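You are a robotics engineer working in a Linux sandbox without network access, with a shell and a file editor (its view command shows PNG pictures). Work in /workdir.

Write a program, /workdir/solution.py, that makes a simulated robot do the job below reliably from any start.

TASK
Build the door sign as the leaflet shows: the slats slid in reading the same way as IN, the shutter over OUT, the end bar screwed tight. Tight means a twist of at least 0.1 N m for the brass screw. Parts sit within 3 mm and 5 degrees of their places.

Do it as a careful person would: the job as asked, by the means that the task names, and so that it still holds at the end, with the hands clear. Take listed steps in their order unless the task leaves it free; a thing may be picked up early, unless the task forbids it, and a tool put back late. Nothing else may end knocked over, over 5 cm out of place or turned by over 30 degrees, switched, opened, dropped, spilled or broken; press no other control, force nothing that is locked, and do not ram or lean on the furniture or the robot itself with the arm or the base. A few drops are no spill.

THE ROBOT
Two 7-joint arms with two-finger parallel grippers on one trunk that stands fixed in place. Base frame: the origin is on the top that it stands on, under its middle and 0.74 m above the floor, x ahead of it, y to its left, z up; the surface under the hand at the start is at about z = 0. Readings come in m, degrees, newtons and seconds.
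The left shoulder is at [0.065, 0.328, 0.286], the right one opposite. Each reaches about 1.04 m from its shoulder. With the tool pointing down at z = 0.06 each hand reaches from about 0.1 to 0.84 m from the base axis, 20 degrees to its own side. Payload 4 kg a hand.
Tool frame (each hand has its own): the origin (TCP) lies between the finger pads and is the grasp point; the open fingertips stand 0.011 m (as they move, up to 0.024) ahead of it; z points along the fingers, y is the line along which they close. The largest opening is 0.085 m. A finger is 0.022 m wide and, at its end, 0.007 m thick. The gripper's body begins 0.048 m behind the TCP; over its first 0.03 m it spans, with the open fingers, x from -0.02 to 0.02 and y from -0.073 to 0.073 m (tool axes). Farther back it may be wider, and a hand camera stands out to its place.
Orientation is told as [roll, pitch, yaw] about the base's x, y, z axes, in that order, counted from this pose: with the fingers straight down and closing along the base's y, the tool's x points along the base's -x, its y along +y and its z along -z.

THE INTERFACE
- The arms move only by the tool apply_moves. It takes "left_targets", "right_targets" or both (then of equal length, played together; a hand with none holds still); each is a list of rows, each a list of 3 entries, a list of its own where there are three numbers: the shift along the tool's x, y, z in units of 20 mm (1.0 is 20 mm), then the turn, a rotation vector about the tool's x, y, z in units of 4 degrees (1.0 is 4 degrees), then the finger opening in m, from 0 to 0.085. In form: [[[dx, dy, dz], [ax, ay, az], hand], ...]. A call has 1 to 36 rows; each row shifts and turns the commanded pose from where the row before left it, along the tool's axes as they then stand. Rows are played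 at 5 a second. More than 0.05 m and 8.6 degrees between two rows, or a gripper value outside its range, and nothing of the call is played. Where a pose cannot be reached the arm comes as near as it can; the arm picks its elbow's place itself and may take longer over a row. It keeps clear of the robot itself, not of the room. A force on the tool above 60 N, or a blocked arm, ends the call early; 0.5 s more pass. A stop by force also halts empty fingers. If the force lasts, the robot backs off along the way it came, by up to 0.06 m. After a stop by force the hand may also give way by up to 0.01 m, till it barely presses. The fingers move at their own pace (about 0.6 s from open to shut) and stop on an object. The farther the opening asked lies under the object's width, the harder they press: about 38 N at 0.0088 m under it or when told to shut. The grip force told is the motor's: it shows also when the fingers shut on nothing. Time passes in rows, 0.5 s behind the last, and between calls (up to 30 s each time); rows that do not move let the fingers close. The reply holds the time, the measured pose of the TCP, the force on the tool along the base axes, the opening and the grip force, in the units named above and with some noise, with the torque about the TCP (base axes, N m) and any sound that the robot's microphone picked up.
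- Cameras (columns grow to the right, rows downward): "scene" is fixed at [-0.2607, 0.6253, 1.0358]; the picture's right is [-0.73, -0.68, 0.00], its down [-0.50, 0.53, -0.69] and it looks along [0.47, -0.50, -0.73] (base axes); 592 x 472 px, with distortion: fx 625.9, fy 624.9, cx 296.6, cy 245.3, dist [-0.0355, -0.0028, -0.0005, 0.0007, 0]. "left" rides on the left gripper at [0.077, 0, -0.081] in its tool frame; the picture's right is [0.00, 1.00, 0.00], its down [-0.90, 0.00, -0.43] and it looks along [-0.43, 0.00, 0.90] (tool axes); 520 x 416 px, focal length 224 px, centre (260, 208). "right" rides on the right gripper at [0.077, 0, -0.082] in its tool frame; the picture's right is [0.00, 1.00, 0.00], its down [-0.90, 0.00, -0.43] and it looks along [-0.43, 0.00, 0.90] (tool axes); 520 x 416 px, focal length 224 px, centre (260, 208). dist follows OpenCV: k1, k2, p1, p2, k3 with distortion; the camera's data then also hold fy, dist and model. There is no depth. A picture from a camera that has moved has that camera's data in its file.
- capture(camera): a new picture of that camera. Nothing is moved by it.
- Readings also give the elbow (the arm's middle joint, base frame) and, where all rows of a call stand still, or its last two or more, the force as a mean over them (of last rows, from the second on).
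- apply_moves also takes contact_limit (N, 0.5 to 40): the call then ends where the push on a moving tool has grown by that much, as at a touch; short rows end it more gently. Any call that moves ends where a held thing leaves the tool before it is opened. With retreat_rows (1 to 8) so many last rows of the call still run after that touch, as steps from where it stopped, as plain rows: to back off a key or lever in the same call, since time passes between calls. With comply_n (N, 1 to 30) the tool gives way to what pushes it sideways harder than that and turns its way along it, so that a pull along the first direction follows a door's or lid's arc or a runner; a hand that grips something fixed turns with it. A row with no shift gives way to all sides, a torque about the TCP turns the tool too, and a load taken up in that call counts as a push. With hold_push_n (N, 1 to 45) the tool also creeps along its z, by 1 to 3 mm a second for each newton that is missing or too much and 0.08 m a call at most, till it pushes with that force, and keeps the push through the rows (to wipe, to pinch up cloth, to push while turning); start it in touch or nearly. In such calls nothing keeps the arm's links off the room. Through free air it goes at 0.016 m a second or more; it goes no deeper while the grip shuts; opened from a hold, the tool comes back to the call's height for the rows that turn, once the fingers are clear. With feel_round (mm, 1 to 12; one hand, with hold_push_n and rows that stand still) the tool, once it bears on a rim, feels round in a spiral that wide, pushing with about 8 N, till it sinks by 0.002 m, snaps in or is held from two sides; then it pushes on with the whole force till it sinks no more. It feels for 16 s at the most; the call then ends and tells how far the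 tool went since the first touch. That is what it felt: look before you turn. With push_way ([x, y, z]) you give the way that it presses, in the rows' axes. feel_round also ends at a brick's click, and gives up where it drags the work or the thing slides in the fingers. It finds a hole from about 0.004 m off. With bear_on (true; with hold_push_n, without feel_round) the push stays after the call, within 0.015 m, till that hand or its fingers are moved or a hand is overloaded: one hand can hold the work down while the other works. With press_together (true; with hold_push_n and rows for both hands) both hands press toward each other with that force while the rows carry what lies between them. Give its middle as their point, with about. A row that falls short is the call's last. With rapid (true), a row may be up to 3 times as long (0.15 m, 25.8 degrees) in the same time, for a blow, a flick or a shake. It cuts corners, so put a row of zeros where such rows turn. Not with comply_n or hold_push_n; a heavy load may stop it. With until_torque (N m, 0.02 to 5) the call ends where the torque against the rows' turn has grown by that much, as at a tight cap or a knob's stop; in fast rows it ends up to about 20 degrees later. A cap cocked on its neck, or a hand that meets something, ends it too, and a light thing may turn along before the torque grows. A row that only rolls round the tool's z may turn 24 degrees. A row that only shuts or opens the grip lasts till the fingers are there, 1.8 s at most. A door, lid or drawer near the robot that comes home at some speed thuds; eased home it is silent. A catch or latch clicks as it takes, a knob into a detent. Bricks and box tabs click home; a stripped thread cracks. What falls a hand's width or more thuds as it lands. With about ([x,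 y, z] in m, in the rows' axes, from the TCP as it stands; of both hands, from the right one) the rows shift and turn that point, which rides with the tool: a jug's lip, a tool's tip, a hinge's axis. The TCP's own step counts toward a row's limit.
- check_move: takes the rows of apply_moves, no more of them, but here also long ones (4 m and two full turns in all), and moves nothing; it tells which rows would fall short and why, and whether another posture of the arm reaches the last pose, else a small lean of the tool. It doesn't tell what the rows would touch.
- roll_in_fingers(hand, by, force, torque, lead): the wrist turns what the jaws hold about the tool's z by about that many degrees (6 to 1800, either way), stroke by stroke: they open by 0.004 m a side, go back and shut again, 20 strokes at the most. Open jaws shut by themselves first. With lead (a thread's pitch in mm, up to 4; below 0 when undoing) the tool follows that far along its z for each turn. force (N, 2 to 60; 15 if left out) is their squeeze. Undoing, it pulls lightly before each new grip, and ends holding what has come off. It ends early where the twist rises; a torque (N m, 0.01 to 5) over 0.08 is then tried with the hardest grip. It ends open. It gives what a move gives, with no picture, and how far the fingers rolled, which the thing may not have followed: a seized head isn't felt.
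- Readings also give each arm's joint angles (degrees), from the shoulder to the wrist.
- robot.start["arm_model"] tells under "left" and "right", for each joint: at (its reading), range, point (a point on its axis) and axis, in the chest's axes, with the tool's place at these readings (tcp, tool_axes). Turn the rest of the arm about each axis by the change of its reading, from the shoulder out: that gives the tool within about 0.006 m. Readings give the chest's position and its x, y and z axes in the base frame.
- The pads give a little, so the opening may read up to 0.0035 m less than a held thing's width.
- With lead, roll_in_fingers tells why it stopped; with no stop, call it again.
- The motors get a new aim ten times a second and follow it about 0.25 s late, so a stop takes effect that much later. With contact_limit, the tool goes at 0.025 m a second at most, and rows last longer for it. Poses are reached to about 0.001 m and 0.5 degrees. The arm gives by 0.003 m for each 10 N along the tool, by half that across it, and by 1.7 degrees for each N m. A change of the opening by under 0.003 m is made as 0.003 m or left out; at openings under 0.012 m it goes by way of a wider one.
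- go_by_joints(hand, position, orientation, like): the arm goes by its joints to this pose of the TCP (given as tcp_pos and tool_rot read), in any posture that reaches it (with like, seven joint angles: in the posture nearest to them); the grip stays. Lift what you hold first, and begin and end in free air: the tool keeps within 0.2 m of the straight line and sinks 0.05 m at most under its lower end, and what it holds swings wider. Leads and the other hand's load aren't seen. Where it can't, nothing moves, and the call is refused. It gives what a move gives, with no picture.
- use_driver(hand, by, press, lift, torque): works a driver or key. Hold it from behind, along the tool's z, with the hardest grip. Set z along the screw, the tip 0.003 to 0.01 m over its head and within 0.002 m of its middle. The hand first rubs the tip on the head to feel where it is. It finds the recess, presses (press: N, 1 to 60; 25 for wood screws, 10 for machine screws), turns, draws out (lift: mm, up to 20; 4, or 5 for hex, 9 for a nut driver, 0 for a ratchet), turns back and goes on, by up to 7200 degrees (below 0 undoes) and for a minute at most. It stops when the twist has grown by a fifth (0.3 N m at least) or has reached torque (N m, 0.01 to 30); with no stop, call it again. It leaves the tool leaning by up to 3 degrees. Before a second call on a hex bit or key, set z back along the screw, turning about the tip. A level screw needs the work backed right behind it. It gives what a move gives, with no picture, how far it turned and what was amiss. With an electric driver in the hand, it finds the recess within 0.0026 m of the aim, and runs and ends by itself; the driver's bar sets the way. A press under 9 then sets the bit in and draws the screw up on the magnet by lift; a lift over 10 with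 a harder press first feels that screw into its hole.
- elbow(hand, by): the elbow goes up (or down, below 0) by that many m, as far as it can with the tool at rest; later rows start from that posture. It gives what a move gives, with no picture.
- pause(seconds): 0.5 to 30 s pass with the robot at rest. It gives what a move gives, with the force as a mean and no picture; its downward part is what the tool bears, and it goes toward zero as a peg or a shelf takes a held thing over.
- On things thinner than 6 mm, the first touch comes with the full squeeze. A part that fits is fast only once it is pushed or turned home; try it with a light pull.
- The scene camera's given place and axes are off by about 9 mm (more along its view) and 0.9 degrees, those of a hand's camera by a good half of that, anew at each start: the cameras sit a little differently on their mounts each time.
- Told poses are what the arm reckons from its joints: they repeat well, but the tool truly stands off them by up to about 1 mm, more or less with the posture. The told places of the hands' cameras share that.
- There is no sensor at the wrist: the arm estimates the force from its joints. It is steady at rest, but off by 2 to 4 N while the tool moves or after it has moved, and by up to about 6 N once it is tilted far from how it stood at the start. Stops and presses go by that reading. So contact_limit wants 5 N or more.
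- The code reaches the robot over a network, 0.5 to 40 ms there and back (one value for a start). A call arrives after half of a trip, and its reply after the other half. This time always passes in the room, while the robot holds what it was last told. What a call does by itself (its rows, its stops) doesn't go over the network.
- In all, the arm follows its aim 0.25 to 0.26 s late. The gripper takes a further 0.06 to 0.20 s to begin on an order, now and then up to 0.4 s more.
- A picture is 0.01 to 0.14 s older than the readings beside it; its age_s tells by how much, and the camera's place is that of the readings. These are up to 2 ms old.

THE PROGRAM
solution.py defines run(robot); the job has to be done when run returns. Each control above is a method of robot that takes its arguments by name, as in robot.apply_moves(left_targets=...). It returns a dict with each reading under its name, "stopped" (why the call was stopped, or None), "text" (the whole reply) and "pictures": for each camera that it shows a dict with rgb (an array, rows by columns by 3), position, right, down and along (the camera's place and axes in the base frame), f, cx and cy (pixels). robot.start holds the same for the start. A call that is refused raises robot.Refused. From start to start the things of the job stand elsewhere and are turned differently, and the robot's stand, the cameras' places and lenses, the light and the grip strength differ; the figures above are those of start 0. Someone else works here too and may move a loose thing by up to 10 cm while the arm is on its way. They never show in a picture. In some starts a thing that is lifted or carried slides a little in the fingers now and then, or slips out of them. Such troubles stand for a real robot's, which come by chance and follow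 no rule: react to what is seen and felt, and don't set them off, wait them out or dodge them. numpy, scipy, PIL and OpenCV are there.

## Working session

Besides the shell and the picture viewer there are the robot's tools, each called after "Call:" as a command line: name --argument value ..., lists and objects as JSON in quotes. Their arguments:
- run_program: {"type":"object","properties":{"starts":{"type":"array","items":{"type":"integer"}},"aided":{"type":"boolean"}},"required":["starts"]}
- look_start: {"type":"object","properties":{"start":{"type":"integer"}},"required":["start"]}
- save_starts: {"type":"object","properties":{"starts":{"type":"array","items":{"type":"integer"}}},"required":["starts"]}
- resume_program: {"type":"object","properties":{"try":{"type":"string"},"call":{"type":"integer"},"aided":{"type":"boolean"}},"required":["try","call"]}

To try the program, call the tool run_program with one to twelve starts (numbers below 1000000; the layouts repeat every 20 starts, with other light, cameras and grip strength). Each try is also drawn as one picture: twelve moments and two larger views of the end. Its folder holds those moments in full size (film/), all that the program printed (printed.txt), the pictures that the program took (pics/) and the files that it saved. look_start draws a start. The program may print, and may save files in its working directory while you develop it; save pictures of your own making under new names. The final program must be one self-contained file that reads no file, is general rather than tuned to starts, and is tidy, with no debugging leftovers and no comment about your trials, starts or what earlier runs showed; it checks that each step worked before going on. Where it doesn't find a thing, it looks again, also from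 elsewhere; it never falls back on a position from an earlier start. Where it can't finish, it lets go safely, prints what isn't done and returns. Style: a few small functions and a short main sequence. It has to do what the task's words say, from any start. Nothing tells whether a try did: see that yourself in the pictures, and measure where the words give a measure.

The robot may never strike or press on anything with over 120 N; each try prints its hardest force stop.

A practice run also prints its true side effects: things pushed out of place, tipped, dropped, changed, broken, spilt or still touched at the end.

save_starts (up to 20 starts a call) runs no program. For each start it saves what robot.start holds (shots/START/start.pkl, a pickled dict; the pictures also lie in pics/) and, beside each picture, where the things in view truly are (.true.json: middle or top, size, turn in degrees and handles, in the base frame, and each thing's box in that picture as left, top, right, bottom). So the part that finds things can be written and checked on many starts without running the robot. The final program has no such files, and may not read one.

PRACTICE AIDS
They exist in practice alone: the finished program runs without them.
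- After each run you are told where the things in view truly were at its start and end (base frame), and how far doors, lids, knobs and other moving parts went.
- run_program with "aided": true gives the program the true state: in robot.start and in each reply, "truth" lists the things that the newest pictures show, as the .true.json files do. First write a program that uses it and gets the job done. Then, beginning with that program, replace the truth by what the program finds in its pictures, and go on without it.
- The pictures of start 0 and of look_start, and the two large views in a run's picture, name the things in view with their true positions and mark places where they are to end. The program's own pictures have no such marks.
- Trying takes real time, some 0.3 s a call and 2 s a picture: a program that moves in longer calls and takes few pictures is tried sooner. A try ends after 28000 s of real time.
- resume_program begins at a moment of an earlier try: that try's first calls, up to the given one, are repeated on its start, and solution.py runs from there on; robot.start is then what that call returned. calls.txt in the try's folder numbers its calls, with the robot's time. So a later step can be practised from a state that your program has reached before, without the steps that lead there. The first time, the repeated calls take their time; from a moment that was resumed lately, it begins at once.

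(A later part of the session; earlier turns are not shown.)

View /tmp/o.png

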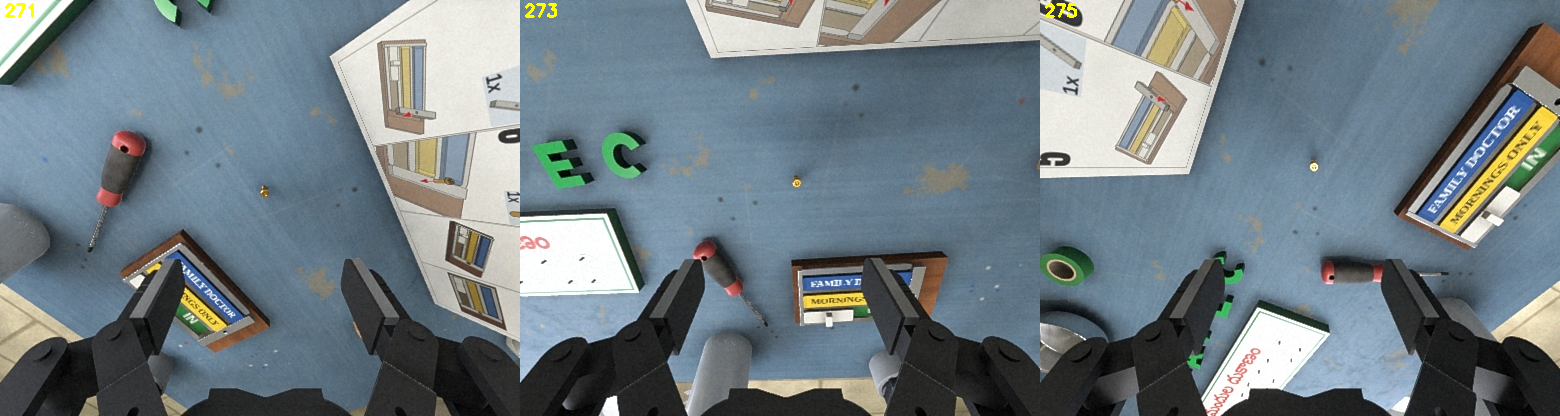

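```bash
cd /workdir; wc -l dev/p*.py; cat dev/p1_arm.py
```

```text
  200 dev/p1_arm.py
  261 dev/p2_see.py
   99 dev/p3_bench.py
  289 dev/p4_hands.py
  161 dev/p5_job.py
 1010 total
from itertools import product

import cv2
import numpy as np
from scipy.optimize import least_squares
from scipy.spatial.transform import Rotation

UPPER_ARM, FOREARM, HAND, SHOULDER_Z = 0.4208, 0.3143, 0.310, 0.286

# The board's frame: x runs as the words read, from the closed end to the mouth; z = 0 is the bench.
TRACK, FACE, CLOSED_END, MOUTH, HOLE, BAR_TOP = 0.03575, 0.016, -0.0993, 0.060, 0.070, 0.026


class Unfinished(Exception):
    """The job cannot go on."""


def frame(x=0.0, y=0.0, z=0.0, yaw=0.0):
    """A level pose as a 4 x 4 matrix."""
    c, s = np.cos(np.radians(yaw)), np.sin(np.radians(yaw))
    return np.array([[c, -s, 0, x], [s, c, 0, y], [0, 0, 1, z], [0, 0, 0, 1.0]])


def pitch(angle):
    """A turn about y that dips the x axis."""
    c, s = np.cos(np.radians(angle)), np.sin(np.radians(angle))
    return np.array([[c, 0, s, 0], [0, 1, 0, 0], [-s, 0, c, 0], [0, 0, 0, 1.0]])


def pointing(lean=0.0):
    """The tool pointing down with its camera on the +x side, the fingers leaning that way."""
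    return pitch(-lean) @ np.diag([1.0, -1.0, -1.0, 1.0])


def moved(pose, points):
    """The points carried by a pose, or by each of a stack of poses."""
    return np.asarray(points) @ pose[..., :3, :3].swapaxes(-1, -2) + (pose[:, None, :3, 3] if pose.ndim > 2 else pose[:3, 3])


def wrap(angle):
    return (angle + 180) % 360 - 180


def bearing(vector):
    return np.degrees(np.arctan2(vector[1], vector[0]))


def heading(pose):
    return bearing(pose[:2, 0])


def fingertip(opening):
    """How far the fingertips stand ahead of the TCP."""
    return 0.0106 + 0.057 * (np.sqrt(1 - (0.65 - (0.085 - opening) / 0.114) ** 2) - 0.76)


class Arm:
    def __init__(self, robot, side):
        self.robot, self.side = robot, side
        self.sign = 1 if side == "left" else -1
        self.base = np.array(robot.start["arm_model"][side]["point"][0][:2])
        self.note(robot.start)
        self.aim, self.opening = self.pose, 0.085
        camera = robot.start["pictures"][side]
        self.lever = np.array([camera["right"], camera["down"], camera["along"]]) @ (camera["position"] - self.pose[:3, 3])
        self.mount = np.zeros(6)
        self.parked = False
        self.load = self.held = self.reference = None

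    def note(self, reply):
        self.reply, self.stopped = reply, reply["stopped"]
        self.width = reply[self.side + "_grip_width"]
        self.pose = frame(*reply[self.side + "_tcp_pos"])
        turn = Rotation.from_euler("xyz", reply[self.side + "_tool_rot"], degrees=True)
        self.pose[:3, :3] = turn.as_matrix() @ np.diag([-1.0, 1.0, -1.0])

    def joints(self, pose):
        """Joint angles that reach the pose with the elbow straight up, or None."""
        span = moved(pose, [0, 0, -HAND]) - [*self.base, SHOULDER_Z]
        length = np.linalg.norm(span)
        if not 0.252 < length < 0.725:
            return None
        elbow = np.arccos((length**2 - UPPER_ARM**2 - FOREARM**2) / (2 * UPPER_ARM * FOREARM))
        shoulder = np.arccos(span[2] / length) - np.arcsin(FOREARM * np.sin(elbow) / length)
        swing = np.arctan2(span[1], span[0])
        wrist = Rotation.from_euler("ZY", [swing, shoulder + elbow]).as_matrix().T @ pose[:3, :3]
        roll, bend = np.arctan2(wrist[1, 2], wrist[0, 2]), np.arccos(np.clip(wrist[2, 2], -1, 1))
        twist = np.arctan2(-wrist[2, 1], wrist[2, 0])
        return np.degrees([swing, shoulder, 0, elbow, roll, bend, twist]) * [-self.sign, 1, 1, 1, self.sign, 1, self.sign]

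    def strain(self, *poses):
        """0 where the arm reaches all poses at ease, more towards its limits, inf beyond them."""
        worst = 0.0
        for pose in poses:
            q = self.joints(pose)
            if q is None or not 18 < q[5] < 112 or abs(q[4]) > 95 or abs(q[6]) > 168:
                return np.inf
            worst = max(worst, (abs(q[6]) - 115) / 30, (q[3] - 130) / 20, (35 - q[3]) / 20)
        return worst

    def play(self, poses, **options):
        """Moves through the poses; tells whether the hand got to the last one."""
        rows = []
        for pose in poses:
            step = np.linalg.inv(self.aim) @ pose
            turn = Rotation.from_matrix(step[:3, :3]).as_rotvec(degrees=True)
            rows.append([(step[:3, 3] / 0.02).tolist(), (turn / 4).tolist(), self.opening])
            self.aim = pose
        for first in range(0, len(rows), 36):
            self.note(self.robot.apply_moves(**{self.side + "_targets": rows[first:first + 36]}, **options))
            if self.stopped:
                break
        miss = np.linalg.inv(self.aim) @ self.pose
        arrived = np.linalg.norm(miss[:3, 3]) < 0.005 and np.trace(miss[:3, :3]) > 2.997
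        if self.stopped or not arrived:
            self.aim = self.pose
        return arrived and not self.stopped

    def slide(self, goal, pace=0.03, **options):
        """Goes in a straight line, by at most `pace` metres a row."""
        shift = goal[:3, 3] - self.aim[:3, 3]
        turn = Rotation.from_matrix(self.aim[:3, :3].T @ goal[:3, :3]).as_rotvec()
        count = int(max(np.linalg.norm(shift) / pace, np.linalg.norm(turn) / (4 * pace))) + 1
        poses = []
        for t in np.arange(1, count + 1) / count:
            poses.append(frame(*self.aim[:3, 3] + t * shift))
            poses[-1][:3, :3] = self.aim[:3, :3] @ Rotation.from_rotvec(t * turn).as_matrix()
        return self.play(poses + [goal], **options)

    def polar(self, pose):
        """Radius, azimuth, height, twist and lean of a tool pose, as seen from the arm's base."""
        out = pose[:2, 3] - self.base
        lean = np.degrees(np.arcsin(pose[2, 0]))
        return np.array([np.linalg.norm(out), bearing(out), pose[2, 3], wrap(heading(pose) - bearing(out)), lean])

    def at(self, radius, azimuth, height, twist, lean=0.0):
        return frame(*self.base, height, azimuth) @ frame(radius, yaw=twist) @ pointing(lean)

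    def sweep(self, goal, pace, bow=np.zeros(5)):
        """Poses that swing round the base to the goal, so that the wrist never has to pass its stop."""
        start, end = self.polar(self.aim), self.polar(goal)
        most = abs(end - start) + 4 * abs(bow)
        length = np.linalg.norm([most[0], np.radians(most[1]) * max(start[0], end[0]), most[2]])
        turn = np.hypot(abs((end - start)[[1, 3]].sum()) + 4 * abs(bow[[1, 3]].sum()), most[4])
        shares = np.linspace(0, 1, int(max(length / pace, turn / 7.5)) + 2)[1:]
        return np.array([self.at(*start + (end - start) * t + 4 * t * (1 - t) * bow) for t in shares])

    def travel(self, goal, bow=np.zeros(5)):
        return self.play([*self.sweep(goal, 0.04, bow), goal])

    def grip(self, opening):
        self.opening = opening
        return self.play([self.aim])

    def release(self):
        self.grip(self.load.width + 0.011)
        self.load = None

    def squared(self, pose, grip):
        """Where a thing that lay at the pose is once the fingers have centred it and turned it square."""
        square = frame(yaw=heading(self.pose) - heading(pose @ grip)) @ pose
        square[:3, 3] = pose[:3, 3]
        return square @ frame(0, square[:3, 1] @ (self.pose - square)[:3, 3])

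    def lifted(self, tool, height):
        """The tool pose shifted so that the lowest point of its load is at the height."""
        return frame(z=height - moved(tool @ self.held, self.load.corners)[:, 2].min()) @ tool

    def tool_for(self, pose):
        """Where the tool has to be for its load to be at the pose."""
        return pose @ np.linalg.inv(self.held)

    def rise(self, height):
        if self.aim[2, 3] < height - 0.005:
            self.slide(frame(z=height - self.aim[2, 3]) @ self.aim, 0.02)

    def untangle(self):
        """Goes from the starting posture to one with the elbow up, above the same part of the bench."""
        radius, azimuth = self.polar(self.aim)[:2]
        goal = self.at(min(radius, 0.42), azimuth, 0.33, 0)
        self.note(self.robot.go_by_joints(hand=self.side, position=goal[:3, 3].tolist(), orientation=[0, 0, wrap(azimuth + 180)],
                                          like=self.joints(goal).tolist()))
        self.aim = self.pose

    def park(self):
        """Folds the arm close to its base and swings it aside."""
        if not self.parked:
            azimuth = self.polar(self.aim)[1]
            self.rise(0.12)
            self.travel(self.at(0.28, azimuth, 0.22, 90 * self.sign))
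            self.travel(self.at(0.175, azimuth, 0.22, 90 * self.sign))
            self.travel(self.at(0.175, 90 * self.sign, 0.22, 90 * self.sign))
            self.parked = True

    def unpark(self, goal):
        if self.parked:
            azimuth = self.polar(goal)[1]
            self.travel(self.at(0.175, azimuth, 0.22, 90 * self.sign))
            self.travel(self.at(0.28, azimuth, 0.22, 90 * self.sign))
            self.parked = False
```

```bash
cd /workdir; cat dev/p2_see.py
```

```text
def block(x0, x1, half, z0, z1, cut=0.0):
    """Corners of a block that is symmetric about y = 0, its upright edges cut off by `cut`."""
    plan = [(x0, half - cut), (x0 + cut, half), (x1 - cut, half), (x1, half - cut)]
    return np.array([(x, side * y, z) for x, y in plan for side in (1, -1) for z in (z0, z1)]) / 1000


def rod(x0, x1, radius):
    """Points round both ends of a cylinder along x."""
    turn = np.radians(np.arange(0, 360, 30))
    return np.array([(x, radius * np.cos(a), radius * np.sin(a)) for x in (x0, x1) for a in turn]) / 1000


# The ink of the slats' words, in cells of 2 x 3 mm.
FAMILY_DOCTOR = ("48754146203640155246355203762440146553034453025443356654353431575630",
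                 "49733257512673367157256100496510057159483039486001117713840274683970",
                 "49853556732457456157256101179200057149483029585001007712840274697930",
                 "59613512654424246256256344268300157464145355136444127720353441683683")
MORNINGS_ONLY = ("26720352133331253321441132532530321332412434100343411530333521276254",
                 "16972793471175282471476241841684326710216842004920681685334911049671",
                 "14597483560066295840424851841417926702742479105920592418934910107921",
                 "15354373153352272362420441742511622643735445111543632411634733516931")
SCREW_LYING = frame(z=0.0052) @ pitch(8)


class Thing:
    """A model made of convex solids, the ways to hold it, and what is known of its pose."""

    def __init__(self, name, colour, solids, top, width, tips, marks=(), text=None):
        self.name, self.colour, self.solids, self.top, self.marks, self.text = name, colour, solids, top, marks, text
        self.corners, self.width = np.vstack(solids), width
        self.low, self.high = self.corners.min(0), self.corners.max(0)
        self.grips = [frame(z=tips + fingertip(width), yaw=yaw) @ pointing() for yaw in (0, 180)]
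        self.spare_grips = [frame(along * -self.low[0]) @ grip for along in (0, 0.35, -0.35, 0.7, -0.7) for grip in self.grips]
        self.pose, self.fitted = None, False

    @property
    def raised(self):
        """Whether it lies on something other than the bench."""
        return self.pose[2, 3] > 0.001

    def box(self, margin=0.0):
        low, high = self.low * 1000 - margin * 1000, self.high * 1000 + margin * 1000
        return block(low[0], high[0], high[1], 0, self.high[2] * 1000)

    def rim(self):
        """Points round its plan, about 2 cm apart."""
        xs, ys = (np.linspace(self.low[i], self.high[i], int((self.high[i] - self.low[i]) / 0.02) + 2) for i in (0, 1))
        return np.array([(x, y, 0) for x in xs for y in ys if x in xs[[0, -1]] or y in ys[[0, -1]]])

    def distance(self, points):
        local = moved(np.linalg.inv(self.pose), points)[..., :2]
        return np.linalg.norm(local - np.clip(local, self.low[:2], self.high[:2]), axis=-1)


def things():
    slat = [block(-79.3, 79.3, 15.4, 0, 3, 3), block(-79.3, 79.3, 12.5, 3, 11, 2)]
    shutter = [block(-39.5, 39.5, 15.4, 0, 3, 3), block(-39.5, 39.5, 12.5, 3, 11, 2), block(-5, 5, 10.5, 11, 21)]
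    board = [block(-115, 115, 62, 0, 16), block(-105.3, 60, 58.9, 16, 21.8), block(-105.3, -99.3, 59, 16, 23.6)]
    marks = [("wood", block(82, 112, 58, 0, 0)), ("green", block(-15, 55, 9, 0, 0) - [0, TRACK, 0])]
    rods = [moved(SCREW_LYING, solid) for solid in (rod(-1.5, 2, 5), rod(2, 23, 2.5), rod(23, 24, 1.8))]
    screw = Thing("screw", "brass", rods, 0.004, 0.0104, 0.002)
    screw.grips = [frame(z=0.001) @ pointing(50) @ frame(0.011, 0, -fingertip(screw.width))]
    return [Thing("board", "solid", board, 0.016, 0.0463, 0.0172, marks),
            Thing("name slat", "blue", slat, 0.011, 0.025, 0.0042, text=FAMILY_DOCTOR),
            Thing("hours slat", "yellow", slat, 0.011, 0.025, 0.0042, text=MORNINGS_ONLY),
            Thing("end bar", "grey", [block(-55.8, 55.8, 8.5, 0, 16)], 0.016, 0.017, 0.012),
            Thing("shutter", "grey", shutter, 0.011, 0.025, 0.0042),
            screw]


def ramp(value, zero, one):
    return np.clip((value - zero) / (one - zero), 0, 1)


def fill(image, points, value=1):
    cv2.fillConvexPoly(image, cv2.convexHull(np.round(np.clip(points, -9999, 9999) * 8).astype(np.int32)), value, shift=3)


def sample(image, pixels):
    pixels = pixels.astype(np.float32)
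    return cv2.remap(image, pixels[..., 0], pixels[..., 1], cv2.INTER_LINEAR)


class View:
    """A picture of a hand camera, with its geometry and its colours."""

    def __init__(self, arm, picture):
        self.arm, self.tool = arm, arm.pose
        self.axes = np.array([picture["right"], picture["down"], picture["along"]])
        self.focal, self.centre = picture["f"], np.array([picture["cx"], picture["cy"]]) - 0.5
        self.rgb = cv2.GaussianBlur(picture["rgb"].astype(np.float32), (0, 0), 0.7)
        self.clear = np.ones(self.rgb.shape[:2], np.float32)
        half, tip = arm.width / 2, fingertip(arm.width)
        pad = [(x, half + y, tip + z) for x in (-0.013, 0.014) for y in (-0.003, 0.011) for z in (0.002, -0.045)]
        link = [(x, y, z) for x in (-0.02, 0.021) for y, z in ((half - 0.003, tip - 0.045), (half + 0.02, tip - 0.04), (0.078, -0.044), (0.012, -0.05))]
        for solid in (pad, link, block(-20, 25, 73, -78, -48)):
            for side in (1, -1):
                fill(self.clear, self.project(moved(self.tool, np.array(solid) * [1, side, 1])), 0)
        red, green, blue = np.log(self.rgb + 8).transpose(2, 0, 1)
        tints = np.array([red - blue, green - (red + blue) / 2, (red + green + blue) / 3])
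        bench = (abs(tints[0] + 0.3) < 0.15) & (abs(tints[1] - 0.02) < 0.05) & (self.clear > 0)
        usual = np.median(tints[:, bench], axis=1) if bench.sum() > 500 else np.array([-0.3, 0.02, 4.7])
        warm, verdant, light = (tints - usual[:, None, None]).astype(np.float32)
        self.colours = {
            "light": light,
            "blue": ramp(warm, -0.12, -0.25),
            "yellow": ramp(warm, 0.7, 1.0) * ramp(verdant, 0.12, 0.22),
            "brass": ramp(warm, 0.25, 0.5) * ramp(verdant, -0.12, -0.04) * np.maximum(ramp(warm / 2 - light, 0.25, 0.45), ramp(warm, 0.7, 0.9)),
            "wood": ramp(warm, 0.5, 0.7) * ramp(abs(verdant + 0.04), 0.15, 0.08),
            "green": ramp(verdant, 0.15, 0.3) * ramp(warm, 0.7, 0.5),
            "grey": ramp(warm, 0.13, 0.22) * ramp(warm, 0.55, 0.45) * ramp(abs(verdant + 0.01), 0.08, 0.05) * ramp(light, -0.45, -0.25),
        }
        stain = ramp(warm, 0.75, 0.65) * ramp(abs(verdant - 0.075 * warm), 0.035, 0.02) * ramp(abs(light), 0.4, 0.3) * (warm > 0)
        self.colours["plain"] = ramp(np.hypot(warm, 2 * verdant), 0.22, 0.13)
        self.colours["solid"] = (1 - self.colours["plain"]) * (1 - stain)
        self.colours["bench"] = 1 - self.colours["solid"]

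    def camera(self, mount=None):
        """The camera's place and axes, corrected for how it really sits on its mount."""
        mount = self.arm.mount if mount is None else mount
        return self.tool[:3, 3] + (self.arm.lever + mount[:3]) @ self.axes, Rotation.from_rotvec(mount[3:]).as_matrix() @ self.axes

    def project(self, points, mount=None):
        origin, axes = self.camera(mount)
        local = (points - origin) @ axes.T
        return local[..., :2] / np.maximum(local[..., 2:], 0.005) * self.focal + self.centre


def chart(views, colour, pose, xs, ys):
    """A colour's plan on the grid xs, ys in the plane of the pose; near views count most, unseen is 0."""
    grid = moved(pose, np.stack([*np.meshgrid(xs, ys), np.zeros((len(ys), len(xs)))], -1))
    total, weights = 0.0, 1e-6
    for view in views:
        pixels = view.project(grid)
        weight = sample(view.clear, pixels) / ((grid - view.camera()[0]) ** 2).sum(-1) ** 2
        total, weights = total + weight * sample(view.colours[colour], pixels), weights + weight
    return (total / weights).astype(np.float32)


def search(views, thing, centre, radius, level=0.0, taken=()):
    """The best matches of the thing's plan view within the radius and off the places taken, as (score, pose)."""
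    step = np.clip(radius / 120, 0.0008, 0.002) * (2 if thing.marks else 1)
    size = int((np.hypot(*np.maximum(thing.high, -thing.low)[:2]) + 0.014) / step)
    ticks = np.arange(-int(radius / step) - size, int(radius / step) + size + 1) * step
    parts = [(thing.colour, thing.solids)] + [(colour, [mark]) for colour, mark in thing.marks]
    bench, *layers = [chart(views, colour, frame(*centre, level + thing.top), ticks, ticks) for colour, _ in [("bench", 0)] + parts]
    if thing.text:
        layers[0] = cv2.morphologyEx(layers[0], cv2.MORPH_CLOSE, np.ones((int(0.008 / step) * 2 + 1,) * 2))
    around = np.minimum(1 - layers[0], 1 if level else bench)
    for corners in taken:
        for layer, value in ((layers[0], 0), (around, 0.8)):
            fill(layer, (corners[:, :2] - centre - ticks[0]) / step, value)
    scores = []
    for yaw in range(0, 360, 6):
        masks = np.zeros((len(parts), 2 * size + 1, 2 * size + 1), np.float32)
        for mask, (_, solids) in zip(masks, parts):
            for points in solids:
                fill(mask, moved(frame(yaw=yaw), points)[:, :2] / step + size)
        gap = cv2.distanceTransform((1 - masks[0]).astype(np.uint8), cv2.DIST_L2, 3) * step
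        ring = ((gap > 0.004) & (gap < 0.013)).astype(np.float32)
        apart, *inside = [cv2.matchTemplate(layer, mask / mask.sum(), cv2.TM_CCORR) for layer, mask in zip([around] + layers, [ring, *masks])]
        scores.append(np.mean(inside, 0) * apart**2)
    best, yaws, found = np.max(scores, 0), 6 * np.argmax(scores, 0), []
    for _ in range(4):
        row, column = np.unravel_index(best.argmax(), best.shape)
        found.append((best[row, column], frame(*(centre + ticks[[column + size, row + size]]), level, yaws[row, column])))
        cv2.circle(best, (int(column), int(row)), int(0.03 / step), -1, -1)
    return found


def reading(views, slat, pose):
    """How much better the slat's words match as the pose has them than upside down."""
    letters = cv2.resize(np.float32([list(row) for row in slat.text]), (272, 24))
    ink = chart(views, "light", pose @ frame(z=slat.top), np.arange(-148, 149) / 2000, np.arange(16, -17, -1) / 2000)
    ink = (cv2.GaussianBlur(ink, (0, 0), 1.5) - cv2.blur(ink, (41, 65))) * (1 if slat.colour == "blue" else -1)
    upright, inverted = (cv2.matchTemplate(image, letters, cv2.TM_CCOEFF_NORMED).max() for image in (ink, ink[::-1, ::-1]))
    return upright - inverted


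def hole(view, pose):
    """The middle of the black hole near the pose's origin, in the pose's frame, or None."""
    ticks = np.arange(-0.008, 0.008, 0.0002)
    light = chart([view], "light", pose, ticks, ticks[abs(ticks) < 0.006])
    rows, columns = np.nonzero(np.exp(light - np.percentile(light, 60)) < 0.5)
    return np.array([ticks[columns].mean(), ticks[abs(ticks) < 0.006][rows].mean()]) if 300 < len(rows) < 1200 else None


def outline(view, solids, pose):
    """Points on the silhouette of the solids, and its outward normals in the picture."""
    points, normals, cover = [], [], np.zeros_like(view.clear)
    for solid in solids:
        flat = view.project(moved(pose, solid))
        fill(cover, flat)
        hull = cv2.convexHull(flat.astype(np.float32), returnPoints=False)[:, 0]
        for i, j in zip(hull, np.roll(hull, -1)):
            along = flat[j] - flat[i]
            count = min(int(np.linalg.norm(along) / 2), 60)
            points += [solid[i] + (solid[j] - solid[i]) * (k + 0.5) / count for k in range(count)]
            normals += [np.array([along[1], -along[0]]) / np.linalg.norm(along)] * count
    points, normals = np.array(points), np.array(normals)
    free = sample(cover, (view.project(moved(pose, points)) + 2.5 * normals)[None])[0] < 0.5
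    return points[free], normals[free]


def edges(view, solids, pose, span):
    """Where, within `span` pixels of the silhouette, the background's hue gives way to another."""
    points, normals = outline(view, solids, pose)
    pixels = view.project(moved(pose, points))
    steps = np.arange(-span - 2, span + 2.1, 0.25)
    probes = pixels[:, None] + steps[:, None] * normals[:, None]
    strip = sample(view.rgb, probes) + 8
    behind = strip[:, -6:].mean(1, keepdims=True)
    unlike = np.linalg.norm(np.cross(strip, behind), axis=2) / np.linalg.norm(behind, axis=2) / np.sqrt(np.linalg.norm(strip, axis=2))
    fall = unlike[:, :-8] - unlike[:, 8:]
    peak = (fall * np.linalg.norm(strip[:, :-8] - strip[:, 8:], axis=2) if span < 3 else fall).argmax(1)
    visible = sample(view.clear, probes).min(1) > 0.9
    good = visible & (fall.max(1) > 0.25) & (peak > 0) & (peak < fall.shape[1] - 1)
    return points[good], normals[good], ((pixels * normals).sum(1) + steps[4:-4][peak])[good], visible.sum()


def refine(views, solids, pose, raised=False, guesses=None):
    """Fits the pose to the silhouettes and tells what share of them agrees.

    A raised thing's height and slope are fitted too. Given a guess for each view, so is the camera's mount.
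    """
    arm = views[0].arm
    scale = np.array([0.01, 0.01, 0.01 * raised, 10, 5 * raised, 1] + [0.005] * 3 + [0.01] * 3)[:12 if guesses else 6]
    for span in (10, 6, 3, 2) if guesses or raised else (6, 3, 2):
        found = [edges(view, solids, guesses[i] if guesses and span == 10 else pose, span) for i, view in enumerate(views)]

        def changed(change):
            return pose @ frame(*change[:4]) @ pitch(change[4]), arm.mount + change[6:] if guesses else None

        def misfit(change):
            trial, mount = changed(change * scale)
            gaps = [(view.project(moved(trial, points), mount) * normals).sum(1) + change[5] - seen
                    for view, (points, normals, seen, _) in zip(views, found)]
            return np.concatenate(gaps + [change * 0.3])

        result = least_squares(misfit, np.zeros(len(scale)), loss="cauchy", f_scale=span / 5, max_nfev=15)
        pose, mount = changed(result.x * scale)
        if guesses:
            arm.mount = mount
    return pose, ((abs(result.fun) < 1).sum() - len(scale)) / max(sum(visible for *_, visible in found), 20)


def creep(before, after, thing, held):
    """By how many pixels the held thing's ends and middle have shifted between two pictures."""
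    shifts = []
    for x in np.linspace(thing.low[0], thing.high[0], 5):
        strips = []
        for view, reach in ((before, 10), (after, 18)):
            spot = before.project(moved(before.tool @ held, [[x, -thing.width / 3, thing.top], [x, thing.width / 3, thing.top]]))
            pixels = np.linspace(*spot, 12)[None] + np.arange(-reach, reach, 0.25)[:, None, None] * [0, 1]
            strip = sample(np.log(view.rgb + 8), pixels)
            strips.append(np.sqrt(np.linalg.norm(strip[4:] - strip[:-4], axis=2) + 0.02))
        match = cv2.matchTemplate(strips[1], strips[0], cv2.TM_CCOEFF_NORMED)[:, 0]
        shifts.append((match.argmax() / 4 - 8, match.max()))
    return np.array(shifts)
```

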